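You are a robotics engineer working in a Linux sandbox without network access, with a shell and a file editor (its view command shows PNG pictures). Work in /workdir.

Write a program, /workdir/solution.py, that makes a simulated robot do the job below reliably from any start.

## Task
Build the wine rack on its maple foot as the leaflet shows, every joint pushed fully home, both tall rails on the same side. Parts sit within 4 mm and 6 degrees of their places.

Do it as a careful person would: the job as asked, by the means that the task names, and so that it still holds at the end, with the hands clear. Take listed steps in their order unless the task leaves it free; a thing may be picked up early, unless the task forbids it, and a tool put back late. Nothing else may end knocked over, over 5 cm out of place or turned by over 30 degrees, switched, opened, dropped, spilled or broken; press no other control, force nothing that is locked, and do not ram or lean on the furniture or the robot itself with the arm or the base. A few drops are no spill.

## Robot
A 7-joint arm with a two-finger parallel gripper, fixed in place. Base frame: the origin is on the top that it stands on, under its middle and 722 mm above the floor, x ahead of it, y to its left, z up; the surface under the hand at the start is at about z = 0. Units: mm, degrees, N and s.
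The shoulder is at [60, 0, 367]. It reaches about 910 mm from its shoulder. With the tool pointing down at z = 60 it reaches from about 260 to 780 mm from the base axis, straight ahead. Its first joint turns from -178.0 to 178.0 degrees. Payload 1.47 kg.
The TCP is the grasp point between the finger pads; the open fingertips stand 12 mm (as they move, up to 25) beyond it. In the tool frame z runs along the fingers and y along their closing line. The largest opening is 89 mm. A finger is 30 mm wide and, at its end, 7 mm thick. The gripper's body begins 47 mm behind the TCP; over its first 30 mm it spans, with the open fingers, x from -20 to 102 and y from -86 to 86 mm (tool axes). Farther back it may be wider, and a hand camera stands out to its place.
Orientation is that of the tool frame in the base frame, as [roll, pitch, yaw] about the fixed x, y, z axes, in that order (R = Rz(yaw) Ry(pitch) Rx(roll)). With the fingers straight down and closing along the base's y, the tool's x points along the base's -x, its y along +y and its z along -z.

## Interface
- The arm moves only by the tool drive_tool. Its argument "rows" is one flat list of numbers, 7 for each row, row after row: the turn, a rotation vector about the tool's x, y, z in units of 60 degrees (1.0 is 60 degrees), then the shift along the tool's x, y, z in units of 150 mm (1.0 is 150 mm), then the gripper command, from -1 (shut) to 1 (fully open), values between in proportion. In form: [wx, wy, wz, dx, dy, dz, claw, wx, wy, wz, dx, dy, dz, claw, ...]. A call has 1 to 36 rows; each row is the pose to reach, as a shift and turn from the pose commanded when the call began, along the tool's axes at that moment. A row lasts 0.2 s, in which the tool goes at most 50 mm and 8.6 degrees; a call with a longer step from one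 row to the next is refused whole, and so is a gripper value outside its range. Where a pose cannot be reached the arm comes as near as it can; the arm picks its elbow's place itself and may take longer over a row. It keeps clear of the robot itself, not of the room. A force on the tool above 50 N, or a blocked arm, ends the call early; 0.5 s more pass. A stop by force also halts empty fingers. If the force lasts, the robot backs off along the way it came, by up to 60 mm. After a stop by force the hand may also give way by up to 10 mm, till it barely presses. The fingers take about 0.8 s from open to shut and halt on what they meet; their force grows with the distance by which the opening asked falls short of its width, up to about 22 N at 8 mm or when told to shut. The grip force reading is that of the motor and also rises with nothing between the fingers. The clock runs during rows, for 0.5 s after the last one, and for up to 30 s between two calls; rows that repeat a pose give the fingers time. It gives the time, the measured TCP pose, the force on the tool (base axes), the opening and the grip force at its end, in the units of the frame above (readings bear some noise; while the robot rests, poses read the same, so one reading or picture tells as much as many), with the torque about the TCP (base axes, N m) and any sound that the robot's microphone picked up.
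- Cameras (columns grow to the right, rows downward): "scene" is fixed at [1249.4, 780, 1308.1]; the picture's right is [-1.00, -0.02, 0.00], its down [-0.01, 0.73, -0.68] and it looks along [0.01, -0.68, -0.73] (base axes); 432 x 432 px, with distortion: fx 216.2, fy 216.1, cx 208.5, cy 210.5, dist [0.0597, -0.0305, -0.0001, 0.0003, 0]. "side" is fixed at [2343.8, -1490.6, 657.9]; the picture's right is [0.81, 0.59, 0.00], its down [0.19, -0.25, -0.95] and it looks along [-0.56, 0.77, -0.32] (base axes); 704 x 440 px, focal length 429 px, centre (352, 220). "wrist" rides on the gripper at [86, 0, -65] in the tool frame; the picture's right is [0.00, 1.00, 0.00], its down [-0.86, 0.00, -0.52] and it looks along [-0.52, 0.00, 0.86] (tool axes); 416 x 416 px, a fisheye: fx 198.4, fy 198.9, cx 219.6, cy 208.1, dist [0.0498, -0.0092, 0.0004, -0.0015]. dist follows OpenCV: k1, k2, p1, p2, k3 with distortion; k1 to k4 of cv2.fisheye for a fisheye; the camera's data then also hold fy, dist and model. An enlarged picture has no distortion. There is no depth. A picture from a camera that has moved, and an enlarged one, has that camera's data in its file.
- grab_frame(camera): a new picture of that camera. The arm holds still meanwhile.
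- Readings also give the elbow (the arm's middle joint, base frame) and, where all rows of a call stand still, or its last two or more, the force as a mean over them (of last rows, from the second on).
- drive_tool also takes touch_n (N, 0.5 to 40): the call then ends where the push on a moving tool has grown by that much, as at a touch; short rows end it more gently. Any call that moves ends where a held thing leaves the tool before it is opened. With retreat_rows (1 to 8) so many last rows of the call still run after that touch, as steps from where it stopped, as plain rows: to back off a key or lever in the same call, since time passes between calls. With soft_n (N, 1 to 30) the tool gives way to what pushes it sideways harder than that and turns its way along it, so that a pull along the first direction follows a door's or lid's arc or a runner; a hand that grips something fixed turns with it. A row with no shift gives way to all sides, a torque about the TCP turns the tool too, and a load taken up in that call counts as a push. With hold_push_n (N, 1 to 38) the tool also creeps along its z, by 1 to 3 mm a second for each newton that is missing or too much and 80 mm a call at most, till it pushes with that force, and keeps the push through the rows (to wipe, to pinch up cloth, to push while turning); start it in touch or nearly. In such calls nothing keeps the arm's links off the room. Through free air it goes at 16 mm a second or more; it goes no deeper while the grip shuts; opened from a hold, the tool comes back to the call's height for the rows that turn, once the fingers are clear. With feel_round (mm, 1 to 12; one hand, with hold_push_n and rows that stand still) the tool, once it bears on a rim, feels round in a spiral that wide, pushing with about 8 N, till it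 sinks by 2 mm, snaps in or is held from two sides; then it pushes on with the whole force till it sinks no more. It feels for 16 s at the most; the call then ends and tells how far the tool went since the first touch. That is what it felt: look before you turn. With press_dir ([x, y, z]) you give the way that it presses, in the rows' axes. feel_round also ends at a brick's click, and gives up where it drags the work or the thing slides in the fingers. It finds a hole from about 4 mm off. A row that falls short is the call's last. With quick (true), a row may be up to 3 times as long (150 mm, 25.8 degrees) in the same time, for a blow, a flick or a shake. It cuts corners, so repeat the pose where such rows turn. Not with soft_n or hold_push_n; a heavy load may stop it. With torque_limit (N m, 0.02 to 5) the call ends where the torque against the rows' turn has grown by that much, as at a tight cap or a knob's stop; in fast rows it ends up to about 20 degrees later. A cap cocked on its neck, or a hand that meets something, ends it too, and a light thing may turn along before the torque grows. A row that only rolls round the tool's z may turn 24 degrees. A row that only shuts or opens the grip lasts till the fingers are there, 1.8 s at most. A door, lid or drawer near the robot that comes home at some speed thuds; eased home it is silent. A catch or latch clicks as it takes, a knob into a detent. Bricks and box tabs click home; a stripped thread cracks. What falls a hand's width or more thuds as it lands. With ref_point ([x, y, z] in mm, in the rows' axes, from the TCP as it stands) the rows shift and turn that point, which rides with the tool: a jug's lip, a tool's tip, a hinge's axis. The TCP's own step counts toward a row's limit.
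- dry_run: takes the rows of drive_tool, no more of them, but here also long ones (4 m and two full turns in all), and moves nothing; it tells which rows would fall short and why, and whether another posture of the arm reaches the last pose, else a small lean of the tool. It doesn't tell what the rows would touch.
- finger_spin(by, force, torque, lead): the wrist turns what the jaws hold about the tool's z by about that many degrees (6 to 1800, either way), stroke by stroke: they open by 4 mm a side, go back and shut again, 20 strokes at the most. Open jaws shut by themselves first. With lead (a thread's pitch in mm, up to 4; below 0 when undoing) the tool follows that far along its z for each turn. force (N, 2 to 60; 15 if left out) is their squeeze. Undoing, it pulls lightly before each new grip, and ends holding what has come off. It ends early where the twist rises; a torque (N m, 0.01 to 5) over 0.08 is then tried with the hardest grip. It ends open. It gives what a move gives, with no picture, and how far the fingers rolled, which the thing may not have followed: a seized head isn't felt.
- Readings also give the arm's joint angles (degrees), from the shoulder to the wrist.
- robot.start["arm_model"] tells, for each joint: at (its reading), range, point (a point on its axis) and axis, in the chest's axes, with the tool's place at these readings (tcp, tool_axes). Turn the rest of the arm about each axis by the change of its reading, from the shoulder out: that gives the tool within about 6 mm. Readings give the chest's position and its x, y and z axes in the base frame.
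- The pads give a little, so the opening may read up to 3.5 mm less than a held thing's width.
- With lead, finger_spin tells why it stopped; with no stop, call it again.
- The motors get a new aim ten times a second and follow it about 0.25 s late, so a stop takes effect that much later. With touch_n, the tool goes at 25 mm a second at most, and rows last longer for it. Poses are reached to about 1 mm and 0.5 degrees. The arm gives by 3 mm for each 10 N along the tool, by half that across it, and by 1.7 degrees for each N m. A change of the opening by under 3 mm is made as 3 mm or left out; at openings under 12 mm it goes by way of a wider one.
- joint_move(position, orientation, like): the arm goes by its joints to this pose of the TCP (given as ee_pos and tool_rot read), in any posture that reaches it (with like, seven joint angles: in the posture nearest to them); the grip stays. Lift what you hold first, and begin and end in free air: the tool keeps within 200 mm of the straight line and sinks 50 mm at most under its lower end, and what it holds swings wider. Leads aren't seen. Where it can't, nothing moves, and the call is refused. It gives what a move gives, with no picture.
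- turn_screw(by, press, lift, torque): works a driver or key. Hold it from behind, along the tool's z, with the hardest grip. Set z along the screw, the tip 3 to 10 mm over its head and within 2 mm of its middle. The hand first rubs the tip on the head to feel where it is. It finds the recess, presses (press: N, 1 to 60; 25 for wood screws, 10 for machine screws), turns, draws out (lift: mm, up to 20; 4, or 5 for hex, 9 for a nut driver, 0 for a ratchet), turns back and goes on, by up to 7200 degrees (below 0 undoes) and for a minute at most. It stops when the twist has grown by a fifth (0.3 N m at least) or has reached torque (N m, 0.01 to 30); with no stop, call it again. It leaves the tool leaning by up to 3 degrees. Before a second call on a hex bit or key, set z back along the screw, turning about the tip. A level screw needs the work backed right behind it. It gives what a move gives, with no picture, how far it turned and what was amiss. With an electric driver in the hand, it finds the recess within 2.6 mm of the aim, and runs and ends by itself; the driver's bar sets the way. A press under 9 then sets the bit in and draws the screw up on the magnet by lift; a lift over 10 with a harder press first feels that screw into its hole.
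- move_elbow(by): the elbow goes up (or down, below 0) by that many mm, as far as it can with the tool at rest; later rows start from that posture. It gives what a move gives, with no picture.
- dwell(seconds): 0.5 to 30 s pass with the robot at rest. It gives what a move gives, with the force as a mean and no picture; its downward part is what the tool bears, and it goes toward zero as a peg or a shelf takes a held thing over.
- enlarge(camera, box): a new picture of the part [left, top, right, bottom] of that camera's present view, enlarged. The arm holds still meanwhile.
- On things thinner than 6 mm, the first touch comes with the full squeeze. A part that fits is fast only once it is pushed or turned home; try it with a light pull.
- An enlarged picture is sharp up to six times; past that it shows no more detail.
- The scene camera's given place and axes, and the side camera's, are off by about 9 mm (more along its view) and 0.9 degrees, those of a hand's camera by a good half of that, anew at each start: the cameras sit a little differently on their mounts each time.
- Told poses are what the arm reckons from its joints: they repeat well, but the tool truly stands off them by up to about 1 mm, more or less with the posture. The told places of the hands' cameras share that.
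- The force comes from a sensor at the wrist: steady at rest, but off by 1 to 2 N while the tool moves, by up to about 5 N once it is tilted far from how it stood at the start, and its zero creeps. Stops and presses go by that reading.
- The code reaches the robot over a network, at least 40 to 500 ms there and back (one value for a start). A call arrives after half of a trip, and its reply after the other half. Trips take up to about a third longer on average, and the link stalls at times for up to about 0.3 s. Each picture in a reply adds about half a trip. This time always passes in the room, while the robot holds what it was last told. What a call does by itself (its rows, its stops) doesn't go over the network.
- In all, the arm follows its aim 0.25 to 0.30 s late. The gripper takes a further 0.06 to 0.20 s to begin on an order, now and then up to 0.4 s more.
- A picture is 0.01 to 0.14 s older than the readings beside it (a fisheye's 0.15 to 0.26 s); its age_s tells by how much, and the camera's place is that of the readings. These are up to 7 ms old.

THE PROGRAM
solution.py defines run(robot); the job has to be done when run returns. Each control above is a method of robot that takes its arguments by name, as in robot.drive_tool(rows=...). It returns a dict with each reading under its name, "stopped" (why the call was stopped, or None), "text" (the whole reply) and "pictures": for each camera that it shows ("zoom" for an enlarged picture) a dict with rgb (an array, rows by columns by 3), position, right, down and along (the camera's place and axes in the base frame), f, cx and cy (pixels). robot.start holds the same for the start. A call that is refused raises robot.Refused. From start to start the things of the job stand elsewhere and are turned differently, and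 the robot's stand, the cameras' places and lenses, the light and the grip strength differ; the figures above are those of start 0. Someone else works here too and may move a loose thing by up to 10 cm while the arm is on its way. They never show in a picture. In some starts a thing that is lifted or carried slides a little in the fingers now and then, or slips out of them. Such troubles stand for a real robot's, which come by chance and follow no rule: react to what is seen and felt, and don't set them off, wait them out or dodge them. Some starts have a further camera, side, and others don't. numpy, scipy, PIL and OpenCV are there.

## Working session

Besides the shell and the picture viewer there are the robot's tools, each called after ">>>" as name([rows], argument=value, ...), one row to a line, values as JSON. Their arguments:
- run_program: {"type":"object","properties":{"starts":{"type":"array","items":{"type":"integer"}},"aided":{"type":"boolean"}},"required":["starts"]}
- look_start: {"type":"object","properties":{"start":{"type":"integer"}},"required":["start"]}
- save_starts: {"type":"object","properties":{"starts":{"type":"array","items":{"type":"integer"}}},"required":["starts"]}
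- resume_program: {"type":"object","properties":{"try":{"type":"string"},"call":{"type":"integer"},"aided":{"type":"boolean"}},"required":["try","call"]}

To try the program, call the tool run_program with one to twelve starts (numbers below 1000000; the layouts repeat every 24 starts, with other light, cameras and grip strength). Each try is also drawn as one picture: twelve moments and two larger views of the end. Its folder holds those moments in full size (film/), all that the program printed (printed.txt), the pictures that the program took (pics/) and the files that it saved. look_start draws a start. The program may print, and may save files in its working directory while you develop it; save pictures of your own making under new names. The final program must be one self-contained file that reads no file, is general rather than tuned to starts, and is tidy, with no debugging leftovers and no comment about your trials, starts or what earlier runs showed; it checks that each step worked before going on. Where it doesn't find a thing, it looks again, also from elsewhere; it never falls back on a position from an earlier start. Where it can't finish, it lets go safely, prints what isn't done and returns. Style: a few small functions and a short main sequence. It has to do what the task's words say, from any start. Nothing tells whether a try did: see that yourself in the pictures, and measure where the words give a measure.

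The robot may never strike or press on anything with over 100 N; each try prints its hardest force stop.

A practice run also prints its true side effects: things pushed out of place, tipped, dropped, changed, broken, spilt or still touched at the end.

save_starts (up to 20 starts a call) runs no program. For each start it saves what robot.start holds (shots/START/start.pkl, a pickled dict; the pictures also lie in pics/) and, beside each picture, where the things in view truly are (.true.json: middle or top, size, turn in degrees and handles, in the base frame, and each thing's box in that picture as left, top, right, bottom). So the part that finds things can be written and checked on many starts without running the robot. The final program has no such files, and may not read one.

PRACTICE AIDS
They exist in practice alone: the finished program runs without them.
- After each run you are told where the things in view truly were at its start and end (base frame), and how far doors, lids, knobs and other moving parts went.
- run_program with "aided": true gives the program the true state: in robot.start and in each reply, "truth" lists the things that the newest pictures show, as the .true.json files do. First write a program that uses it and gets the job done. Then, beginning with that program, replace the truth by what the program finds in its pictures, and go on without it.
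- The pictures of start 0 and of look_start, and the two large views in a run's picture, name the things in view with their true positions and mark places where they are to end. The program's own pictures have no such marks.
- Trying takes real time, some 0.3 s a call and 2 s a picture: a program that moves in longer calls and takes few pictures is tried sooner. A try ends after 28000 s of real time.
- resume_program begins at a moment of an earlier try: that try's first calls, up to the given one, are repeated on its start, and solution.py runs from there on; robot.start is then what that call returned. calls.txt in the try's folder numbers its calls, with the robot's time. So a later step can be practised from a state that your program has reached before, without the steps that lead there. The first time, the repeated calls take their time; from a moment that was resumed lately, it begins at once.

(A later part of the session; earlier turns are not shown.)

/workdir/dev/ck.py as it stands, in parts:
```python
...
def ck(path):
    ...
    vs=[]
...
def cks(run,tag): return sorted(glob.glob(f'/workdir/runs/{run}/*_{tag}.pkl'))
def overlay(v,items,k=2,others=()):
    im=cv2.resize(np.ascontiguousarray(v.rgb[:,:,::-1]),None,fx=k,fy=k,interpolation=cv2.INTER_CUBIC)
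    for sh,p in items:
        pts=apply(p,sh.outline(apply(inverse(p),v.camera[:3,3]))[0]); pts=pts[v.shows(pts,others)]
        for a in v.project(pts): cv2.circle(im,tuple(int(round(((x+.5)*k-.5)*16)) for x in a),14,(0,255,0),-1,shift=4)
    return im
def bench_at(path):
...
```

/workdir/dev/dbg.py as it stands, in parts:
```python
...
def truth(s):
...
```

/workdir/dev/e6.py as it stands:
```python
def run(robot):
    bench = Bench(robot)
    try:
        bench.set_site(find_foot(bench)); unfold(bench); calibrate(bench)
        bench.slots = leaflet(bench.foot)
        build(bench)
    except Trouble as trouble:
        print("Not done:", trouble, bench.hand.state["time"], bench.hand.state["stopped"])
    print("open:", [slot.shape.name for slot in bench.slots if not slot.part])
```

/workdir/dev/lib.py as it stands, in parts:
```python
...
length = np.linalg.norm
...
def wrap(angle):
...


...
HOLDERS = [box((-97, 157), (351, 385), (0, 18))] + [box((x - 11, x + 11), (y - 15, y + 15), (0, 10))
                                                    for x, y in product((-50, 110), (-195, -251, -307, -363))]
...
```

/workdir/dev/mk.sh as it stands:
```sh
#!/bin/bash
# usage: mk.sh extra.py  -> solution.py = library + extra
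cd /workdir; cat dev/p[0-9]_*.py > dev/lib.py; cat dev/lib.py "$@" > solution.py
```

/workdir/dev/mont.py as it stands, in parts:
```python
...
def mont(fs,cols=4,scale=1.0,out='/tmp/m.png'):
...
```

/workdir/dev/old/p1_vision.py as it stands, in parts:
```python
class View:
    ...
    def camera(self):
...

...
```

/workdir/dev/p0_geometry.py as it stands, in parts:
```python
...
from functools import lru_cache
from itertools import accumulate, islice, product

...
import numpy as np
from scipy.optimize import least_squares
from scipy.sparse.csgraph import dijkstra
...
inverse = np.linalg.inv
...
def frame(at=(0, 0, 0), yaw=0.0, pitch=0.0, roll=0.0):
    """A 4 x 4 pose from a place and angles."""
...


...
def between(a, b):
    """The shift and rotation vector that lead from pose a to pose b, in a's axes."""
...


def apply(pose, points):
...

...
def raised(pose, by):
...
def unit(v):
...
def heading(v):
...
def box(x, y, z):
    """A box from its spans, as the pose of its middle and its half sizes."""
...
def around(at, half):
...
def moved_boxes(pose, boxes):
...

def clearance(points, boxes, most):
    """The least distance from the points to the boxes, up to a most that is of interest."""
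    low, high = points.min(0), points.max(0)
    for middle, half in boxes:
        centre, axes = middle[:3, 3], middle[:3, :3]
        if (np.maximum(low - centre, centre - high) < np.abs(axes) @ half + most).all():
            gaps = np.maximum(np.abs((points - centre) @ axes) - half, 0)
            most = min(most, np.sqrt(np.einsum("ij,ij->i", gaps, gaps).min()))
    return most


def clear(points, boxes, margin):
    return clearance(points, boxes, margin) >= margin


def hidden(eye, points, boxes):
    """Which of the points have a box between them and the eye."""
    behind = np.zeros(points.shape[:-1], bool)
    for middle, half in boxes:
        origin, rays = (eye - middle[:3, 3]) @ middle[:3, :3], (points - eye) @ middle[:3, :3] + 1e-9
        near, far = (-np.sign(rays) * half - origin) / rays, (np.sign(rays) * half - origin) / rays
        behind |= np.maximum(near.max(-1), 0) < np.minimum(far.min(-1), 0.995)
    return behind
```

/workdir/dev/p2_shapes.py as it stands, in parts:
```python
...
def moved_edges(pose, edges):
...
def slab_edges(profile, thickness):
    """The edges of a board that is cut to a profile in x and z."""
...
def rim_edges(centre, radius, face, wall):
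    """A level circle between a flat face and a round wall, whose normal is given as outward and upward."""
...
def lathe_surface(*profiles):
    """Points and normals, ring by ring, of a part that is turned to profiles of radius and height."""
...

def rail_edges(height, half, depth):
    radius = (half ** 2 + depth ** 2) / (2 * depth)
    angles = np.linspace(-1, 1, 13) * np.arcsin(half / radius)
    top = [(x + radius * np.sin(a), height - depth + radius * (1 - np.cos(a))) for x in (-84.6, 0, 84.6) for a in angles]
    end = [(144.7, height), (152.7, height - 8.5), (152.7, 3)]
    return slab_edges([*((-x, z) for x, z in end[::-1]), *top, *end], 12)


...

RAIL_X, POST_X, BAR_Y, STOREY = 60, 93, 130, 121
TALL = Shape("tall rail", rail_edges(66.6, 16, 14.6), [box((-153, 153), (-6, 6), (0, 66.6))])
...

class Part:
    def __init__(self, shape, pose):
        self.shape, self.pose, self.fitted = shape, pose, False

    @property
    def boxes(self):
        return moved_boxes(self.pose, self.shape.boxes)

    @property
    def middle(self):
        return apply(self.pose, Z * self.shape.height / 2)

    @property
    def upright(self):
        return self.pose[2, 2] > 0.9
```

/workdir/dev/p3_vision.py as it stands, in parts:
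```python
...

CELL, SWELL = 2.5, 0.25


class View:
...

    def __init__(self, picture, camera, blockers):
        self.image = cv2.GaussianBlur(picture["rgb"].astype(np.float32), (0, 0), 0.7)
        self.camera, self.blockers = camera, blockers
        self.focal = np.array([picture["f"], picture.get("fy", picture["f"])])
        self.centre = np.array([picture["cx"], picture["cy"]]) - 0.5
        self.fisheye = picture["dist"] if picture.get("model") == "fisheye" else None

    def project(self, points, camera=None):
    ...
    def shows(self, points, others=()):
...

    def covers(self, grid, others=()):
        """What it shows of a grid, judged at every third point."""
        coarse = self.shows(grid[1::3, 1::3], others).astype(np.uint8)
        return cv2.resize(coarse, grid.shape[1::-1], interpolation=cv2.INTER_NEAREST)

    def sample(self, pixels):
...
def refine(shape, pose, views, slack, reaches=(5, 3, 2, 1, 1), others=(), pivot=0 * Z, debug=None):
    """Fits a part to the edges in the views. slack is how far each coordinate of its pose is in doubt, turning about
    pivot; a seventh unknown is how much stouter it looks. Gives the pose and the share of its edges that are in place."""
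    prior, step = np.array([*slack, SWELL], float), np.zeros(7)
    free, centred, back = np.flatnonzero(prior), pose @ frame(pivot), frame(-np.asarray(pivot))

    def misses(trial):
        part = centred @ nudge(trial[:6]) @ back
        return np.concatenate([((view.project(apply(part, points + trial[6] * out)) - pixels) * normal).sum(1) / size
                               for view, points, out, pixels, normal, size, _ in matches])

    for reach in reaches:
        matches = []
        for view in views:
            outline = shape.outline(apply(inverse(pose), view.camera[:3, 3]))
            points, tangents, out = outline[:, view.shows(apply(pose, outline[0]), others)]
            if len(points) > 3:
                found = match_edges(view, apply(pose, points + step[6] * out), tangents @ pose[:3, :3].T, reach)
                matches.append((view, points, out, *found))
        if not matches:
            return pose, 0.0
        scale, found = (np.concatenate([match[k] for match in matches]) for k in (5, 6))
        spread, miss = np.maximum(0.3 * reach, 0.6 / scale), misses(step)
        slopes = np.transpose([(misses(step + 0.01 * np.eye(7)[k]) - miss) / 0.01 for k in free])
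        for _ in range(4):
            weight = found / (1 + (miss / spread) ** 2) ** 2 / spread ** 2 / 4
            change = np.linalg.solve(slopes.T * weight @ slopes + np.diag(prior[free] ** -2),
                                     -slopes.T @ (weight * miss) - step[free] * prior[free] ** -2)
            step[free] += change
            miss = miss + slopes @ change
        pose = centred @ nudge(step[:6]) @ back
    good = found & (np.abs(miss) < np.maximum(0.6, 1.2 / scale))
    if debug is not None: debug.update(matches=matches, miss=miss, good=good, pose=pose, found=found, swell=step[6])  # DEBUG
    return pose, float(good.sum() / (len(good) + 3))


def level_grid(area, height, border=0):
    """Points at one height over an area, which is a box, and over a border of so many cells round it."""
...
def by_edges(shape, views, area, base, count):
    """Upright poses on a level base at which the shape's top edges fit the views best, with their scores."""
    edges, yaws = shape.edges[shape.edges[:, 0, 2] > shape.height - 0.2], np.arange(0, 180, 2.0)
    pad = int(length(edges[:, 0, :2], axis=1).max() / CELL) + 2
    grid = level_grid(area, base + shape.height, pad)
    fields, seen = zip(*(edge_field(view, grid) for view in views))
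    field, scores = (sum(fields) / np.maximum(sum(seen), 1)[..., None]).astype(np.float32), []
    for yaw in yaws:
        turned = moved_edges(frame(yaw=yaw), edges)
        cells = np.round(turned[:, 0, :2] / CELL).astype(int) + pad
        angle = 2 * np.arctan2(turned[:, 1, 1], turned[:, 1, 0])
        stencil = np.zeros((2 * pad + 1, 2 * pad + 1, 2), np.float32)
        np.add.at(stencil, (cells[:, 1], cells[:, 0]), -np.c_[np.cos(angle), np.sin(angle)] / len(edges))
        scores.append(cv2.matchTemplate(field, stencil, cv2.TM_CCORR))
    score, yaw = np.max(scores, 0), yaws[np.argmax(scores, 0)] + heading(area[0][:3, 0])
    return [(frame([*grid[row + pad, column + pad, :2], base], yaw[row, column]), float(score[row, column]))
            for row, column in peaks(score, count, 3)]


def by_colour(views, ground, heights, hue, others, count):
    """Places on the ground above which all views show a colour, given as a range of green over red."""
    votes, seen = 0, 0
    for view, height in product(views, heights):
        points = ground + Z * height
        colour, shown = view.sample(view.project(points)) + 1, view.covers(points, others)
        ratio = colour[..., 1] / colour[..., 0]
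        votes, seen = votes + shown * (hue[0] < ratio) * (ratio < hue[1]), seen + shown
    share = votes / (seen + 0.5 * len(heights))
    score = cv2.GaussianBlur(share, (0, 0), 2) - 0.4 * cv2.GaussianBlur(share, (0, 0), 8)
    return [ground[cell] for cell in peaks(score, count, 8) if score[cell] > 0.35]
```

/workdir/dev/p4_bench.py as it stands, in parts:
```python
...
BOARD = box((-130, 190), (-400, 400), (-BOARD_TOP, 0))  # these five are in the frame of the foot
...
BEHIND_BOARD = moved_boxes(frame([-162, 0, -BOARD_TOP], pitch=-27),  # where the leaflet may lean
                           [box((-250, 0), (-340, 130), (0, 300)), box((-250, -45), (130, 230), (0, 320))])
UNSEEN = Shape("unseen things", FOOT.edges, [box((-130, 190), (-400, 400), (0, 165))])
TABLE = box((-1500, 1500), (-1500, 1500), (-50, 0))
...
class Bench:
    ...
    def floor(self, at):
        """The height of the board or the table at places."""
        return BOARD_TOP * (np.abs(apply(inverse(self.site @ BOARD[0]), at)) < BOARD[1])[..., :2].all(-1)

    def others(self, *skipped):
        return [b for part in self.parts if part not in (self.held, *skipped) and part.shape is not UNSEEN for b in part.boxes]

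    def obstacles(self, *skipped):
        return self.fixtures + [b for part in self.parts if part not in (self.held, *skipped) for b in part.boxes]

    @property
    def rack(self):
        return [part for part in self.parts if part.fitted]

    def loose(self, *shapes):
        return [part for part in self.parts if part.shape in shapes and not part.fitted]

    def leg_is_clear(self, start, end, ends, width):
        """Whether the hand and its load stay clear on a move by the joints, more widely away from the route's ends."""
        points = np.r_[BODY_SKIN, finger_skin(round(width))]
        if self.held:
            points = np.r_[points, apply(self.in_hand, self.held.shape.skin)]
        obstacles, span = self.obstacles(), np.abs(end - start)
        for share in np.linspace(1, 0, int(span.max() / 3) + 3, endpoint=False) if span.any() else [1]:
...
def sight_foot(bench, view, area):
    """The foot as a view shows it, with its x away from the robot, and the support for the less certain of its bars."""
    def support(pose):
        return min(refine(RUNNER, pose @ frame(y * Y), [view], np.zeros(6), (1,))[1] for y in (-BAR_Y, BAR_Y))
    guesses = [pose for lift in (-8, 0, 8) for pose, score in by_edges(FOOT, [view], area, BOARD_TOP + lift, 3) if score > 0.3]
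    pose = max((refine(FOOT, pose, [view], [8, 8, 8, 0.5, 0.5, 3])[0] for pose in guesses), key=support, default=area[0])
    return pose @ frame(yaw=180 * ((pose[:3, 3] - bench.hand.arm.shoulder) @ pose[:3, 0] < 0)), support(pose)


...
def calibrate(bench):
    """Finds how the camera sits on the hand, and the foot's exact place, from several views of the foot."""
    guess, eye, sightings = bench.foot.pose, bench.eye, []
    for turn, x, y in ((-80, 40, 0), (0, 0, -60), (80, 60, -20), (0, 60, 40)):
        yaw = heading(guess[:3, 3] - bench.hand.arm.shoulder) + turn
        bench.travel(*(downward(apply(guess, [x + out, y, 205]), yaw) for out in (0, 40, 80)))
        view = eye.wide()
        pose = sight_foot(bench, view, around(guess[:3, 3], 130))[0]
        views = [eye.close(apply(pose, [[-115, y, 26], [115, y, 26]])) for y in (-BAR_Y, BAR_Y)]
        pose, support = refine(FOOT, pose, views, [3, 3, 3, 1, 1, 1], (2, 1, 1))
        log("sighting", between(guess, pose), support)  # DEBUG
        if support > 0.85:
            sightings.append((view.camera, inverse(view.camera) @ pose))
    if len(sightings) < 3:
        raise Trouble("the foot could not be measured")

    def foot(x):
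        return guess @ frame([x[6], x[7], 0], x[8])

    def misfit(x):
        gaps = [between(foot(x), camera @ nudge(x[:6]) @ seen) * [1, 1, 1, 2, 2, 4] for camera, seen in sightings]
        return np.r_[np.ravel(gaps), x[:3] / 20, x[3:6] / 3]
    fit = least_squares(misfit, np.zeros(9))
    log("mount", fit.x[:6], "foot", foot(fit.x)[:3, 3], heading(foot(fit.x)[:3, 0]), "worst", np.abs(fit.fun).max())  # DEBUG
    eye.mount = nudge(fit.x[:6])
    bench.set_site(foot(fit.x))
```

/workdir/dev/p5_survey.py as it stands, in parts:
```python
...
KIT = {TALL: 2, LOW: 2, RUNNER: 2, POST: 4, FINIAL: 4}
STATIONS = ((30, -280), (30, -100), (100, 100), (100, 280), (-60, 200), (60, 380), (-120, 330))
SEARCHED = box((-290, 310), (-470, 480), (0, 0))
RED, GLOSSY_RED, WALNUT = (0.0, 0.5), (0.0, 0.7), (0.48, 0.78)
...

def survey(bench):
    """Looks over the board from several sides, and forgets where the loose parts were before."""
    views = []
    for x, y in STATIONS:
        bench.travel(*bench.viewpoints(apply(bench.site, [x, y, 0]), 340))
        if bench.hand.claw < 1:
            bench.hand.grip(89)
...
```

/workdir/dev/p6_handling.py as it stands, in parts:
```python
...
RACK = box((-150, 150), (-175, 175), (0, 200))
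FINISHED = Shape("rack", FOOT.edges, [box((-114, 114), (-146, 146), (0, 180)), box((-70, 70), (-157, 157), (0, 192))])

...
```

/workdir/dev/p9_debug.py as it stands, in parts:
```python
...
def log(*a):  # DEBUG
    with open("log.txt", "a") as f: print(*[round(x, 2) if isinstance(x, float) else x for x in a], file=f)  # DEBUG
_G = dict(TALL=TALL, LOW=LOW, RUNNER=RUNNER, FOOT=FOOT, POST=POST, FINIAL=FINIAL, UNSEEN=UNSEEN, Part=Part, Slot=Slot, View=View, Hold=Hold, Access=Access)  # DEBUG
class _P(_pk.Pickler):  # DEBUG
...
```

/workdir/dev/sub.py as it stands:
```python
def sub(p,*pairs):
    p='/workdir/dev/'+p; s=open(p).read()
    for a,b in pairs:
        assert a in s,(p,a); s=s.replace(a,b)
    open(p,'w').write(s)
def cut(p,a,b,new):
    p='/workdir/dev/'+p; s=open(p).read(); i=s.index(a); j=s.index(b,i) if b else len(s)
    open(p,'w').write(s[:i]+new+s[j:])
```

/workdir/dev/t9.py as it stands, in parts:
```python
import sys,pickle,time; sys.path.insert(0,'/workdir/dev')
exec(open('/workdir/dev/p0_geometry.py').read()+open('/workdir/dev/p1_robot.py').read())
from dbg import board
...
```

View /tmp/a.png

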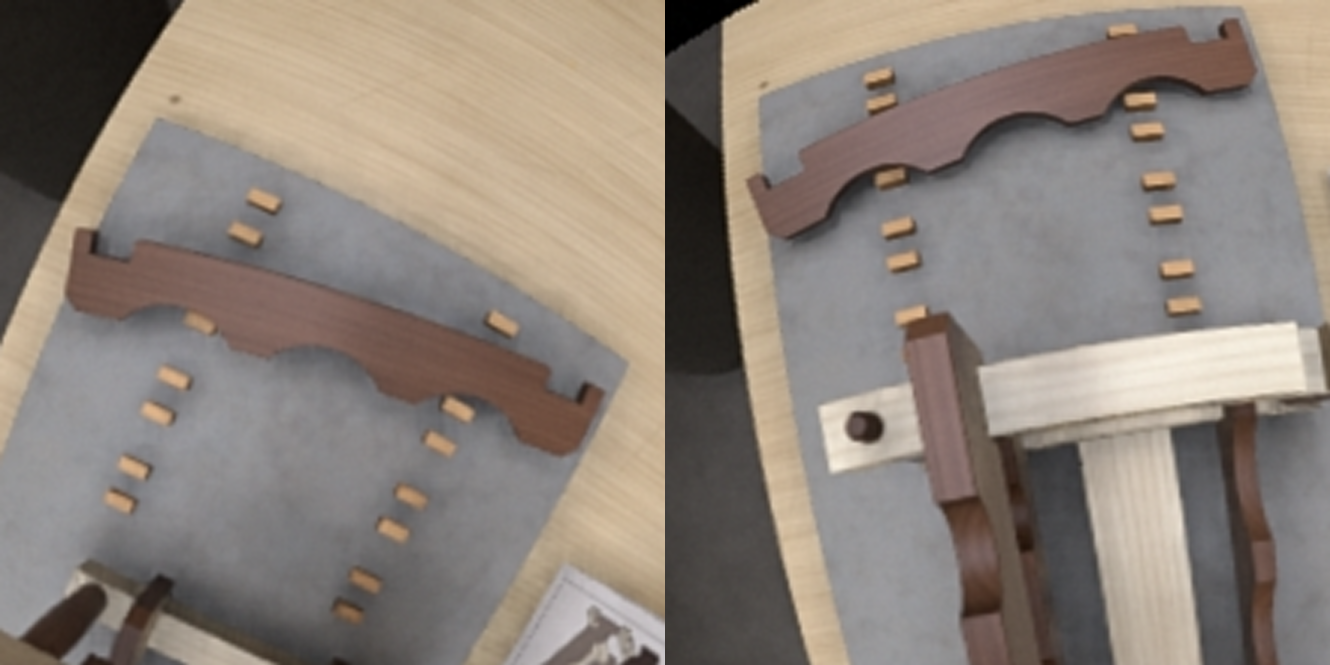

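```bash
cd /workdir/dev; mkdir -p old/v059; cp p*.py old/v059/; python - <<'E'
from sub import *
# shapes
cut('p2_shapes.py','def rail_edges','RAIL_X, POST_X','''def mirrored(corners):
    return [(-x, z) for x, z in corners[::-1]]


def rail_edges(height, half, depth):
    radius = (half ** 2 + depth ** 2) / (2 * depth)
    angles = np.linspace(-1, 1, 13) * np.arcsin(half / radius)
    top = [(x + radius * np.sin(a), height - depth + radius * (1 - np.cos(a))) for x in (-84.6, 0, 84.6) for a in angles]
    end = [(144.7, height), (152.7, height - 8.5), (152.7, 0), (144, 0), (144, 13), (116, 13), (116, 0), (0, 0)]
    return slab_edges(mirrored(end) + top + end, 12)


def bar_edges():
    end = [(53.5, 26), (53.5, 13), (66.5, 13), (66.5, 26), (110, 26), (110, 0), (0, 0)]
    holes = [rim_edges([x, 0, 13 + 13 * up], 5.5, up * Z, (0, up)) for x, up in product((-93, 93), (-1, 1))]
    return np.concatenate([slab_edges(mirrored(end) + end, 24), *holes])


class Shape:
    """Boxes to keep clear of, and what to see a part by: its hue, its edges and, if it is turned, its round surface."""

    def __init__(self, name, boxes, hue=None, edges=None, surface=None):
        self.name, self.boxes, self.hue, self.edges, self.surface = name, boxes, hue, edges, surface
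        self.skin, self.turned = skin(boxes, 8), surface is not None
        self.height, self.radius = self.skin[:, 2].max(), self.skin[:, 1].max()
        self.centre = Z * self.height / 2

    @property
    def top_edges(self):
        return self.edges[self.edges[:, 0, 2] > self.height - 0.2]

    def outline(self, eye, up):
        """Points, tangents and outward directions of the edges and contours that the eye sees, in the part's frame.
        The lower edges of a board are left out, as they lie among its shadows."""
        facing, out = np.einsum("nij,nj->ni", self.edges[:, 2:], unit(eye - self.edges[:, 0])), unit(self.edges[:, 2:].sum(1))
        seen = (facing.max(1) > 0.12) & ((facing.min(1) > 0.1) | (facing.min(1) < 0.02)) & (self.turned | (out @ up > -0.3))
        rows = [np.stack([self.edges[seen, 0], self.edges[seen, 1], out[seen]])]
        if self.turned:
            front = np.pad((self.surface[1] * (eye - self.surface[0])).sum(2) > 0, ((1, 1), (0, 0)), "edge")
            within = front[2:] & front[:-2] & (np.roll(front, 1, 1) & np.roll(front, -1, 1))[1:-1]
            points, normals = self.surface[:, front[1:-1] & ~within]
            rows.append([points, unit(np.cross(normals, eye - points)), normals])
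        return np.concatenate(rows, 1)


''')
cut('p2_shapes.py','RAIL_X, POST_X','class Part','''# A hue is the least and the most of green over red and of blue over red, where the board counts as grey.
RED, WALNUT, MAPLE = ((0, 0), (0.55, 0.6)), ((0.5, 0), (0.85, 0.8)), ((0.92, 0.79), (1, 0.93))
RAIL_X, POST_X, BAR_Y, STOREY = 60, 93, 130, 121
TALL = Shape("tall rail", [box((-153, 153), (-6, 6), (0, 66.6))], WALNUT, rail_edges(66.6, 16, 14.6))
LOW = Shape("low rail", [box((-153, 153), (-6, 6), (0, 47))], WALNUT, rail_edges(47, 31.7, 13.7))
RUNNER = Shape("runner", [box((-110, 110), (-12, 12), (0, 26))], MAPLE, bar_edges())
BAR = Shape("bar of the foot", RUNNER.boxes, MAPLE, RUNNER.top_edges)
FOOT = Shape("foot", [box((-110, 110), (y - 12, y + 12), (0, 26)) for y in (-BAR_Y, BAR_Y)] + [box((-25, 25), (-118, 118), (0, 14))],
             MAPLE, np.concatenate([moved_edges(frame(y * Y), BAR.edges) for y in (-BAR_Y, BAR_Y)]))
POST = Shape("post", [box((-11.3, 11.3), (-11.3, 11.3), (16, 111)), box((-5, 5), (-5, 5), (0, 150))], WALNUT,
             np.concatenate([rim_edges(16 * Z, 9.9, -Z, (1, 0)), rim_edges(111 * Z, 9.9, Z, (1, 0)),
                             rim_edges(150 * Z, 3.2, Z, (0.83, 0.55))]),
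             lathe_surface([(9.8, 16), (11.3, 63.5), (9.8, 111)], [(4.9, 122), (4.9, 146)]))
FINIAL = Shape("finial", [box((-12, 12), (-12, 12), (0, 30))], RED,
               np.concatenate([rim_edges(0 * Z, 12, -Z, (1, 0)), rim_edges(0 * Z, 5.4, -Z, (0, -1))]),
               lathe_surface([(12, 0)] + [(12 * np.cos(a), 14 + 16 * np.sin(a)) for a in np.radians(range(0, 90, 8))]))


''')
sub('p2_shapes.py',("return apply(self.pose, Z * self.shape.height / 2)","return apply(self.pose, self.shape.centre)"),
("""    @property
    def middle(self):""","""    @property
    def skin(self):
        return apply(self.pose, self.shape.skin)

    @property
    def middle(self):"""))
sub('p4_bench.py',('Shape("unseen things", FOOT.edges, [','Shape("unseen things", ['),("refine(RUNNER, pose @ frame(y * Y)","refine(BAR, pose @ frame(y * Y)"),
("np.zeros(6), (1,))[1]","np.zeros(6), (1,)).support"),("[8, 8, 8, 0.5, 0.5, 3])[0]","[8, 8, 8, 0.5, 0.5, 3]).pose"),
("pose, support = refine(FOOT, pose, views, [3, 3, 3, 1, 1, 1], (2, 1, 1))","pose, support, _ = refine(FOOT, pose, views, [3, 3, 3, 1, 1, 1], (2, 1, 1))"))
sub('p6_handling.py',('Shape("rack", FOOT.edges, [','Shape("rack", ['))
# vision
sub('p3_vision.py',("CELL, SWELL = 2.5, 0.25\n","CELL, VOXEL, SWELL = 2.5, 5, 0.25\n\nFit = namedtuple(\"Fit\", \"pose support evidence\")  # the share of a part's edge points that are in place; how many more are than not\n"),
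("def __init__(self, picture, camera, blockers):\n        self.image = cv2.GaussianBlur(picture[\"rgb\"].astype(np.float32), (0, 0), 0.7)","def __init__(self, picture, camera, blockers):\n        self.image = cv2.GaussianBlur(picture[\"rgb\"].astype(np.float32), (0, 0), 0.7)"),
("""    def covers(self, grid, others=()):
        \"\"\"What it shows of a grid, judged at every third point.\"\"\"
        coarse = self.shows(grid[1::3, 1::3], others).astype(np.uint8)""","""    def covers(self, grid):
        \"\"\"What it shows of a grid, judged at every third point.\"\"\"
        coarse = self.shows(grid[1::3, 1::3]).astype(np.uint8)"""),
("Gives the pose and the share of its edges that are in place.","Gives a Fit."),
("shape.outline(apply(inverse(pose), view.camera[:3, 3]))","shape.outline(apply(inverse(pose), view.camera[:3, 3]), pose[2, :3])"),
("            return pose, 0.0\n","            return Fit(pose, 0.0, -np.inf)\n"),
("    return pose, float(good.sum() / (len(good) + 3))","    return Fit(pose, float(good.sum() / (len(good) + 3)), 2 * good.sum() - len(good))"),
("edges, yaws = shape.edges[shape.edges[:, 0, 2] > shape.height - 0.2], np.arange(0, 180, 2.0)","edges, yaws = shape.top_edges, np.arange(0, 180, 2.0)"),
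)
cut('p3_vision.py','def by_colour',None,'''def colour_volume(views, colours, grid, hue, others, alike):
    """How well the views agree, from -1 to 1, that something new of a hue is at the points of a grid.
    colours are the views' ratios there; others are the boxes of all known things and alike those of that hue."""
    tinted = ((colours > hue[0]) & (colours < hue[1])).all(-1)
    likely, volume = tinted.sum(0) > 1, np.full(grid.shape[:-1], -1.0)
    points, votes, seen = grid[likely], 0, 1
    for view, match in zip(views, tinted[:, likely]):
        eye, shown = view.camera[:3, 3], view.shows(points, others)
        match = np.where(match, ~hidden(eye, 4 * points - 3 * eye, alike), -2)
        votes, seen = votes + shown * match, seen + shown
    volume[likely] = votes / seen
    return volume


def by_colour(shape, volume, count):
    """Middles and angles (roll, pitch, yaw) at which a shape best fills a volume, found by a swarm of guesses."""
    core, random = skin([(middle, half - 4) for middle, half in shape.boxes], 14) - shape.centre, np.random.default_rng(0)
    spread, volume = [0, 90, 180] if shape.turned else [90, 30, 180], volume.copy()

    def cells(states, points):
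        turned = Rotation.from_euler("xyz", states[:, 3:], degrees=True).as_matrix() @ points.T
        return np.moveaxis(turned + states[:, :3, None], 1, 0) / VOXEL

    def scores(states):
        return map_coordinates(smooth, cells(states, core), order=1, cval=-1).mean(1)
    for _ in range(count):
        smooth = gaussian_filter(volume, 0.7)
        seeds = np.argwhere(smooth > 0.15) * VOXEL
        if not len(seeds):
            return
        states = np.c_[random.choice(seeds, 2000), random.uniform(-1, 1, (2000, 3)) * spread]
        score = scores(states)
        for size in np.geomspace(10, 1, 30):
            trials = states + random.normal(size=states.shape) * size * [1, 1, 1, 2 * (not shape.turned), 0.7, 0.7]
            states, score = np.r_[states, trials], np.r_[score, scores(trials)]
            best = np.argsort(-score)[:int(150 * size)]
            states, score = states[best], score[best]
        log("swarm", shape.name, states[0], score[0])  # DEBUG
        taken = np.round(cells(states[:1], np.r_[core, shape.skin - shape.centre])[:, 0]).astype(int)
        for step in product((-1, 0, 1), repeat=3):
            volume.flat[np.ravel_multi_index(taken + np.c_[list(step)], volume.shape, "clip")] = -1
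        if score[0] > -0.2:
            yield states[0, :3], states[0, 3:]
''')
sub('p0_geometry.py',("from scipy.optimize","from scipy.ndimage import gaussian_filter, map_coordinates\nfrom scipy.optimize"))
cut('p5_survey.py','SEARCHED =','def survey','''SEARCHED = box((-290, 310), (-470, 480), (-BOARD_TOP, 200))


def centred(shape, middle, roll=0, pitch=0, yaw=0):
    return frame(middle, yaw, pitch, roll) @ frame(-shape.centre)


def height_above(bench, shape, pose):
    """How far a part is above the board or the table."""
    points = apply(pose, shape.skin)
    return points[:, 2].min() - bench.floor(apply(pose, shape.centre))


def guesses(bench, shape, middle, angles):
    """Poses about a middle that look much alike in the rough: as they are, and levelled on the ground."""
    roll, pitch, yaw = angles
    if shape is FINIAL:
        turns = [(0, 0, 0)] + [(0, 90, yaw) for yaw in range(0, 360, 30)]
    elif shape is POST:
        turns = [(0, pitch, yaw), (0, pitch + 180, yaw)]
    else:
        turns = [(roll, pitch, yaw) for roll in range(0, 360, 30)]
    grounds = set(bench.floor(skin([around(middle, 8)], 16)))
    for turn in np.array(turns):
        square = np.r_[90 * np.round(turn[:2] / 90), turn[2]]
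        level = centred(shape, middle, *square)
        lowest = apply(level, shape.skin)[:, 2].min()
        if np.abs(turn - square).max() < 10:
            yield from (raised(level, ground - lowest) for ground in grounds if lowest - ground < 16)
        if shape is not FINIAL or lowest > max(grounds) + 8:
            yield centred(shape, middle, *turn)


def best_fit(shape, poses, views, others=(), play=1.5):
    """The best of several guesses at a resting part's pose, refined. play is the doubt in the height of a level one."""
    def slack(pose):
        upward = np.abs(pose[2, :3]) > 0.9995
        doubts = np.r_[np.where(upward, play, 4), np.where(upward, 15 if shape.turned else 2, play / 3)]
        return (doubts if upward.any() else np.array([4, 4, 4, 8, 8, 4])) * [1, 1, 1, 1, 1, not shape.turned]
    return max((refine(shape, pose, views, slack(pose), (7, 5, 3, 2, 1, 1), others, shape.centre) for pose in poses),
               key=lambda fit: fit.evidence)


def missing(bench, shape):
    return KIT[shape] - sum(part.shape is shape for part in bench.parts)


def admit(bench, sightings, least):
    """Adds the best supported sightings that do not lie inside a known part."""
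    for shape, (pose, support, _) in sorted(sightings, key=lambda sighting: -sighting[1].support):
        core = apply(pose, np.outer([-0.5, -0.25, 0, 0.25, 0.5], X * shape.skin[:, 0].max()) + Z * shape.height * 0.7)
        if support > least and missing(bench, shape) and clear(core, bench.others(), 2):
            bench.parts.append(Part(shape, pose))
            log("seen", shape.name, between(bench.site, pose), pose[:3, 3], support)  # DEBUG


def colour_ratios(bench, views, grid):
    """Green over red and blue over red at the points of a grid in each view, relative to the board's grey."""
    board = level_grid(moved_boxes(bench.site, [BOARD])[0], BOARD_TOP + 1)[::4, ::4]
    grey = np.median(np.concatenate([view.sample(view.project(board))[view.shows(board, bench.others())] for view in views]), 0)
    for view in views:
        colours = (view.sample(view.project(grid.reshape(-1, *grid.shape[2:]))).reshape(grid.shape) + 1) / grey
        yield colours[..., 1:] / colours[..., :1]


def identify(bench, views):
    """Finds the parts that are not known yet in the views: standing boards by their edges, all else by its colour."""
    area, corner = moved_boxes(bench.site, [SEARCHED])[0], bench.site @ SEARCHED[0] @ frame(-SEARCHED[1])
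    sightings = [(shape, best_fit(shape, [pose], views, bench.others(), 0)) for shape in (TALL, LOW, RUNNER) if missing(bench, shape)
                 for base in (BOARD_TOP, 0) for pose, _ in by_edges(shape, views, area, base, 5)]
    admit(bench, sightings, 0.8)
    grid = apply(corner, VOXEL * np.moveaxis(np.indices((2 * SEARCHED[1] / VOXEL).astype(int)), 0, -1))
    colours = np.array(list(colour_ratios(bench, views, grid)))
    for shape in KIT:
        if missing(bench, shape):
            others = bench.others()
            alike = [b for part in bench.parts if part.shape.hue is shape.hue for b in part.boxes]
            volume = colour_volume(views, colours, grid, shape.hue, others + moved_boxes(bench.site, BEHIND_BOARD), alike)
            for middle, (roll, pitch, yaw) in by_colour(shape, volume, missing(bench, shape) + 2):
                poses = guesses(bench, shape, apply(corner, middle), (roll, pitch, yaw + heading(corner[:3, 0])))
                sightings.append((shape, best_fit(shape, poses, views, others)))
                log("  fit", sightings[-1][1].support, between(bench.site, sightings[-1][1].pose))  # DEBUG
            admit(bench, sightings, 0.8)
    admit(bench, sightings, 0.6)


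''')
sub('p9_debug.py',("FINIAL=FINIAL,","FINIAL=FINIAL, BAR=BAR,"))
sub('ck.py',("sh.outline(apply(inverse(p),v.camera[:3,3]))","sh.outline(apply(inverse(p),v.camera[:3,3]),p[2,:3])"))
E
cat > t31.py <<'E'
from ck import *
f=cks(sys.argv[1],'survey')[int(sys.argv[2])]
b,_=bench_at(f); d,vs=ck(f); b.parts=b.rack; t=time.time(); identify(b,vs); print(time.time()-t)
mont([overlay(v,[(p.shape,p.pose) for p in b.loose(*KIT)],k=1.5) for v in vs[:6]],3,1.2,'/tmp/a.png')
E
./mk.sh dev/e6.py; export OMP_NUM_THREADS=1 OPENBLAS_NUM_THREADS=1; python -W ignore t31.py 059_start12 1 | sed 's/  */ /g'
```

```text
swarm low rail [ 195.04 926.35 105.78 -56.46 27.74 -180.42] 0.72
 fit 0.43 [-103.58 436.02 102.42 -19.52 132.41 82.54]
swarm low rail [ 122.95 713.62 198.71 -85.21 0.95 -157.27] 0.12
 fit 0.47 [-163.1 241.97 210.12 -34.95 175.77 0.41]
swarm low rail [ 320.47 150.84 31.61 27.09 -0.2 -168.52] 0.06
 fit 0.9 [ 37.95 -344.95 20.97 13.06 -136.84 -107.51]
seen low rail [ 37.95 -344.95 20.97 13.06 -136.84 -107.51] [ 382.18 -685.04 32.97] 0.9
swarm finial [ 160.35 758.39 20.46 0. -33.55 -144.65] -0.02
 fit 0.93 [-129.69 288.63 -0.34 -0. 0.09 0.1 ]
swarm finial [203.72 762.09 24.16 0. 36.06 -8.12] -0.05
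 fit 0.95 [-85.43 292.68 0.56 0.01 0.13 0.1 ]
swarm finial [262.21 792.94 25.13 0. -18.84 135.75] -0.07
 fit 0.98 [-28.06 322.71 0.55 0.04 0.15 0.1 ]
swarm finial [178.5 697.31 22.35 0. 44.02 -6.76] -0.09
 fit 0.99 [-109.57 228.67 -0.13 -0.02 0.12 0.1 ]
seen finial [-109.57 228.67 -0.13 -0.02 0.12 0.1 ] [ 235.62 -111.18 11.87] 0.99
seen finial [-28.06 322.71 0.55 0.04 0.15 0.1 ] [317.28 -17.27 12.55] 0.98
seen finial [-85.43 292.68 0.56 0.01 0.13 0.1 ] [259.86 -47.21 12.56] 0.95
seen finial [-129.69 288.63 -0.34 -0. 0.09 0.1 ] [215.6 -51.18 11.66] 0.93
20.614169120788574
```

```bash
cd /workdir/dev; python - <<'E'
from sub import *
cut('p3_vision.py','def colour_volume','def by_colour','''def colour_volume(views, colours, grid, hue, others, alike, backdrop):
    """How well the views agree, from 0 to 1, that something new of a hue is at the points of a grid, before a backdrop.
    colours are the views' ratios there; others are the boxes of all known things and alike those of that hue."""
    tinted = ((colours > hue[0]) & (colours < hue[1])).all(-1)
    likely, volume = tinted.sum(0) > 1, np.zeros(grid.shape[:-1])
    points, votes, seen = grid[likely], 0, 1
    for view, match in zip(views, tinted[:, likely]):
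        eye, shown = view.camera[:3, 3], view.shows(points, others)
        beyond, match = 5 * points[shown] - 4 * eye, match[shown]
        vote = np.zeros(len(points))
        vote[shown] = np.where(match, hidden(eye, beyond, backdrop) & ~hidden(eye, beyond, alike), -2)
        votes, seen = votes + vote, seen + shown
    volume[likely] = np.maximum(votes / seen, 0)
    return volume


''')
sub('p3_vision.py',("order=1, cval=-1)","order=1)"),("volume.shape, \"clip\")] = -1","volume.shape, \"clip\")] = 0"),("smooth > 0.15","smooth > 0.25"),("score[0] > -0.2","score[0] > 0.1"))
sub('p5_survey.py',("BEHIND_BOARD), alike)","BEHIND_BOARD), alike, ground)"),
("SEARCHED = box((-290, 310), (-470, 480), (-BOARD_TOP, 200))","SEARCHED = box((-290, 310), (-470, 480), (-BOARD_TOP, -BOARD_TOP + 1))\nVOXELS = (120, 190, 42)"),
("    area, corner = moved_boxes(bench.site, [SEARCHED])[0], bench.site @ SEARCHED[0] @ frame(-SEARCHED[1])","    ground, corner = moved_boxes(bench.site, [SEARCHED]), bench.site @ SEARCHED[0] @ frame(-SEARCHED[1])"),
("by_edges(shape, views, area, base, 5)]\n    admit(bench, sightings, 0.8)","by_edges(shape, views, ground[0], base, 5)]\n    admit(bench, sightings, 0.8)"),
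("np.indices((2 * SEARCHED[1] / VOXEL).astype(int))","np.indices(VOXELS)"))
E
./mk.sh dev/e6.py; export OMP_NUM_THREADS=1 OPENBLAS_NUM_THREADS=1; python -W ignore -m cProfile -s cumtime t31.py 059_start12 1 | sed 's/  */ /g' | grep -v "^$" | grep "swarm\|fit\|lib.py" | head -34
```

```text
swarm low rail [319.11 152.71 37.06 -20.3 -0.1 11.62] 0.38
 fit 0.62 [ 33.59 -341.4 26.56 -107.38 -13.11 5.26]
swarm low rail [326.72 836.56 34.18 63.74 0.32 -0.26] 0.27
 fit 0.44 [ 36.56 354.24 43.63 -141.78 0.16 0.13]
swarm low rail [ 82.21 914.4 38.09 -83.88 -30.71 -6.92] 0.13
 fit 0.37 [-218.38 455.28 44.1 146.36 -17.39 37.62]
swarm finial [160.26 760.11 22.61 0. 57.13 -0.17] 0.32
 fit 0.93 [-129.69 288.65 -0.34 0. 0.09 0.1 ]
swarm finial [204.32 762.46 25.69 0. 13.23 23.91] 0.32
 fit 0.95 [-85.41 292.68 0.57 0.01 0.13 0.1 ]
swarm finial [180.35 699.91 25.68 0. 4.62 43.11] 0.32
 fit 0.99 [-109.48 228.71 -0.06 -0.02 0.11 0.1 ]
swarm finial [262.58 792.57 25.97 0. 1.35 72.89] 0.31
 fit 0.98 [-28.05 322.71 0.56 0.04 0.15 0.1 ]
swarm finial [141.07 759.9 11.2 0. -0.67 132.81] 0.04
 1 0.017 0.017 26.696 26.696 lib.py:921(identify)
 17 0.000 0.000 15.178 0.893 lib.py:889(best_fit)
 132 0.002 0.000 15.178 0.115 lib.py:895(<genexpr>)
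 115 0.346 0.003 15.138 0.132 lib.py:524(refine)
 4923 6.966 0.001 13.225 0.003 lib.py:120(hidden)
 4895 0.204 0.000 13.217 0.003 lib.py:451(shows)
 2 0.223 0.111 5.981 2.991 lib.py:604(colour_volume)
 3230 0.639 0.000 3.056 0.001 lib.py:501(match_edges)
 2 0.017 0.008 2.859 1.430 lib.py:585(by_edges)
 37865 1.607 0.000 2.355 0.000 lib.py:440(project)
 4860 0.462 0.000 1.887 0.000 lib.py:370(outline)
 9 0.049 0.005 1.837 0.204 lib.py:620(by_colour)
 4950 0.276 0.000 1.586 0.000 lib.py:530(misses)
 248 0.002 0.000 1.531 0.006 lib.py:629(scores)
 19380 0.349 0.000 0.962 0.000 lib.py:511(<genexpr>)
 16 0.000 0.000 0.917 0.057 lib.py:590(<genexpr>)
 14 0.036 0.003 0.917 0.065 lib.py:567(edge_field)
 8 0.108 0.014 0.767 0.096 lib.py:912(colour_ratios)
 16178 0.028 0.000 0.748 0.000 lib.py:463(sample)
```

```bash
cd /workdir/dev; python - <<'E'
from sub import *
cut('p0_geometry.py','def clearance','def clear(','''def nearby(boxes, points, reach):
    """The boxes that come within a reach of the span of the points."""
    if not boxes or not len(points):
        return []
    middles, halves = (np.array(column) for column in zip(*boxes))
    centres, spans = middles[:, :3, 3], np.einsum("nij,nj->ni", np.abs(middles[:, :3, :3]), halves) + reach
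    return list(compress(boxes, (np.maximum(points.min(0) - centres, centres - points.max(0)) < spans).all(1)))


def clearance(points, boxes, most):
    """The least distance from the points to the boxes, up to a most that is of interest."""
    for middle, half in nearby(boxes, points, most):
        gaps = np.maximum(np.abs((points - middle[:3, 3]) @ middle[:3, :3]) - half, 0)
        most = min(most, np.sqrt(np.einsum("ij,ij->i", gaps, gaps).min()))
    return most


''')
cut('p0_geometry.py','def hidden',None,'''def hidden(eye, points, boxes):
    """Which of the points have a box between them and the eye."""
    behind, sights = np.zeros(len(points), bool), (points - eye).T
    for middle, half in nearby(boxes, np.vstack([eye, points]), 0):
        origin, rates = (eye - middle[:3, 3]) @ middle[:3, :3], 1 / (middle[:3, :3].T @ sights + 1e-9)
        through, either_side = -origin[:, None] * rates, half[:, None] * np.abs(rates)
        behind |= np.maximum((through - either_side).max(0), 0) < np.minimum((through + either_side).min(0), 0.995)
    return behind


''')
sub('p0_geometry.py',("import accumulate, islice","import accumulate, compress, islice"))
sub('p5_survey.py',("alike = [b for part in bench.parts if part.shape.hue is shape.hue for b in part.boxes]","alike = [b for part in bench.parts if part.shape.hue is shape.hue for b in part.boxes] + moved_boxes(bench.site, HOLDERS)"),
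("""            yield centred(shape, middle, *turn)
""","""            yield from (centred(shape, middle - drop * Z, *turn) for drop in (0, 9))
"""),
("""    return max((refine(shape, pose, views, slack(pose), (7, 5, 3, 2, 1, 1), others, shape.centre) for pose in poses),
               key=lambda fit: fit.evidence)
""","""    for reaches in ((7, 5, 3), (2, 1, 1)):
        fits = sorted((refine(shape, pose, views, slack(pose), reaches, others, shape.centre) for pose in poses),
                      key=lambda fit: -fit.evidence)
        poses = [fit.pose for fit in fits[:5]]
    return fits[0]
"""))
E
./mk.sh dev/e6.py; export OMP_NUM_THREADS=1 OPENBLAS_NUM_THREADS=1; python -W ignore t31.py 059_start12 1 | sed 's/  */ /g' | head -8;  python -W ignore t31.py 059_start12 3 | sed 's/  */ /g' | grep "seen low\|^[0-9]"
```

```text
swarm low rail [324.43 153.71 36.44 23.63 -0.44 190.23] 0.35
 fit 0.89 [ 38.2 -345.09 20.52 12.86 -136.41 -107.86]
swarm low rail [ 112.64 913.05 56.26 81.06 30.64 -186.07] 0.14
 fit 0.45 [-179.53 422.26 30.67 -25.7 105.78 110.14]
swarm low rail [325.88 133.37 33.77 -17.6 0.2 10.53] 0.1
seen low rail [ 38.2 -345.09 20.52 12.86 -136.41 -107.86] [ 382.43 -685.18 32.52] 0.89
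swarm finial [ 161.01 759.99 24.26 0. -5.24 -137.75] 0.32
 fit 0.93 [-129.79 288.65 -0.45 0. 0.18 0.1 ]
seen low rail [ 37.45 -344.7 21.33 -102.19 -10.23 6.24] [ 381.68 -684.79 33.33] 0.87
13.683722019195557
```

View /tmp/a.png

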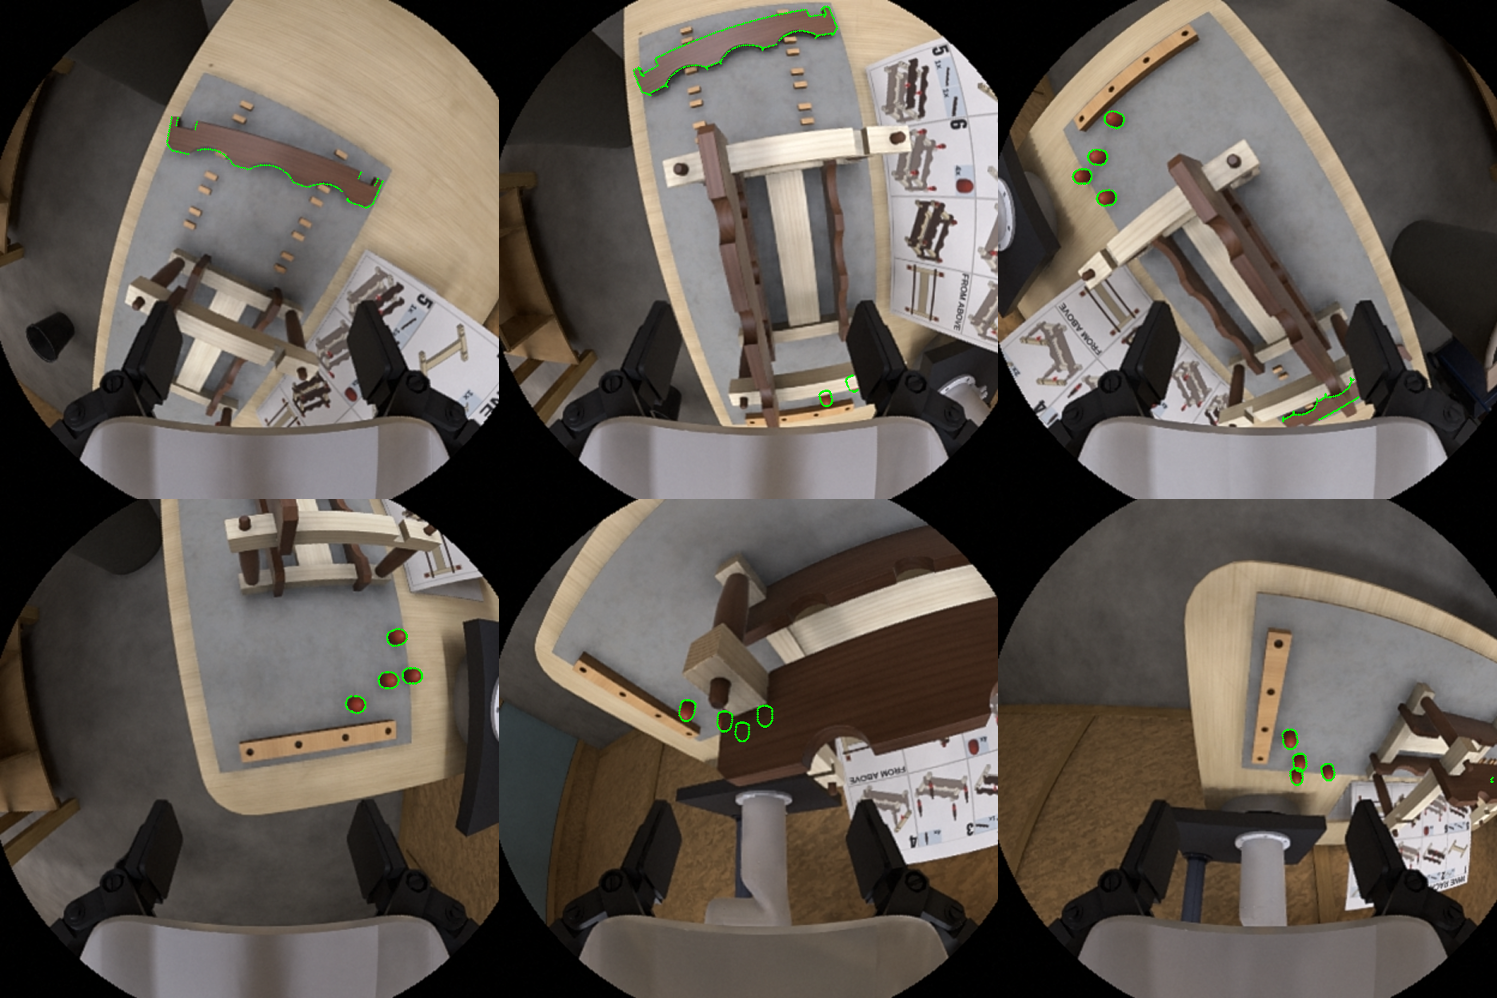

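```bash
cd /workdir/dev; cat > t19.py <<'E'
from ck import *
import sys
def one(path):
  try:
    b,_=bench_at(path); d,vs=ck(path); b.parts=b.rack; sup=[]; t0=time.time()
    lib.log=lambda *a: a[0]=='seen' and sup.append(a[-1]); identify(b,vs); n=int(path.split('_start')[1].split('/')[0])
    T=dbg.truth(n); out=[]; worst={}
    for p,s in zip(b.parts[1:],sup):
        c=[t for t in T if p.shape.name.split()[0] in t['name'].split()]; t=min(c,key=lambda t:length(p.middle[:2]-t['centre'][:2])); e=length(p.middle[:2]-t['centre'][:2]); ez=p.middle[2]-t['centre'][2]
        worst[p.shape.name[0]]=min(worst.get(p.shape.name[0],1),s)
        if p.shape is FINIAL and e<20 and (t['centre'][2]==12 or not p.upright): out.append(f"{'U' if p.upright else 'L%d'%wrap(heading(p.pose[:3,2])-t['yaw']+90)} ez{ez:.0f} e{e:.0f} s{s:.2f}")
        elif e>3 or abs(ez)>2 or p.pose[2,2]<0.9995: out.append(f'{p.shape.name} e{e:.0f} ez{ez:.0f} tilt{np.degrees(np.arccos(p.pose[2,2])):.0f} s{s:.2f}')
    return f"{path[14:25]} {len(b.parts)} {' '.join(f'{k}{v*100:.0f}' for k,v in sorted(worst.items()))} {out} {time.time()-t0:.0f}s"
  except Exception as e: return f'{path} {e!r}'
from multiprocessing import Pool
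fs=[sorted(x)[0] for r in sorted(sum((glob.glob(f'/workdir/runs/{a}') for a in sys.argv[1:]),[])) if (x:=glob.glob(r+'/*_survey.pkl'))]
with Pool(2) as P:
    for r in P.imap(one,fs): print(r,flush=True)
E
export OMP_NUM_THREADS=1 OPENBLAS_NUM_THREADS=1; timeout 570 python -W ignore t19.py '040*' '044*' '059*' '041_start[08]'
```

```text
040_start0/ 15 f96 l83 p79 r87 t87 ['L1 ez-0 e1 s0.97', 'finial e102 ez-0 tilt0 s0.96', 'post e1 ez3 tilt1 s0.79'] 17s
040_start17 15 f71 l82 p72 r88 t84 ['post e0 ez4 tilt1 s0.74', 'L-1 ez-2 e1 s0.71'] 16s
040_start25 14 f98 l88 p62 r85 t90 ['post e1 ez12 tilt177 s0.62'] 17s
040_start26 15 f75 l82 p64 r88 t87 ['post e0 ez3 tilt1 s0.81', 'post e4 ez7 tilt7 s0.64'] 16s
040_start43 12 f95 l81 p88 r83 t83 [] 21s
040_start46 15 f95 l82 p85 r91 t86 ['finial e132 ez-15 tilt90 s0.95'] 16s
040_start55 14 f77 l82 p87 r90 t89 [] 17s
040_start79 12 f70 l81 p63 r89 t86 ['L110 ez2 e2 s0.70', 'post e1 ez10 tilt1 s0.63'] 16s
041_start0/ 15 f96 l85 p83 r89 t86 ['finial e102 ez-0 tilt0 s0.99', 'L3 ez-1 e1 s0.96'] 16s
041_start8/ 15 f68 l85 p67 r90 t83 ['finial e184 ez-18 tilt90 s0.68', 'post e3 ez-0 tilt6 s0.67'] 16s
044_start0/ 15 f99 l86 p80 r89 t86 ['post e1 ez0 tilt2 s0.80', 'finial e102 ez-0 tilt0 s0.99', 'L1 ez-1 e2 s0.99'] 15s
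044_start1/ 13 f98 l87 p75 r82 t88 ['post e1 ez3 tilt1 s0.75'] 16s
044_start10 15 f81 l81 p73 r88 t87 ['L-179 ez-1 e1 s0.81', 'post e2 ez1 tilt4 s0.73'] 16s
044_start13 14 f96 l81 p76 r87 t87 ['low rail e1 ez-2 tilt0 s0.83', 'post e0 ez4 tilt0 s0.76'] 21s
044_start2/ 14 f88 l83 p75 r85 t81 ['post e1 ez3 tilt1 s0.75'] 19s
044_start5/ 15 f96 l90 p69 r90 t84 ['low rail e0 ez-2 tilt0 s0.90', 'post e0 ez5 tilt0 s0.69'] 25s
059_start1/ 14 f98 l85 p75 r81 t85 ['post e1 ez3 tilt0 s0.75'] 20s
059_start12 13 f96 l82 p90 r91 t85 [] 22s
059_start13 13 f99 l81 p79 r88 t82 [] 21s
059_start19 14 f97 l83 p82 r87 t86 [] 22s
059_start7/ 12 f95 l83 p87 r90 t87 [] 22s
059_start8/ 15 f79 l85 p81 r91 t86 ['finial e184 ez-18 tilt90 s0.79'] 16s
```

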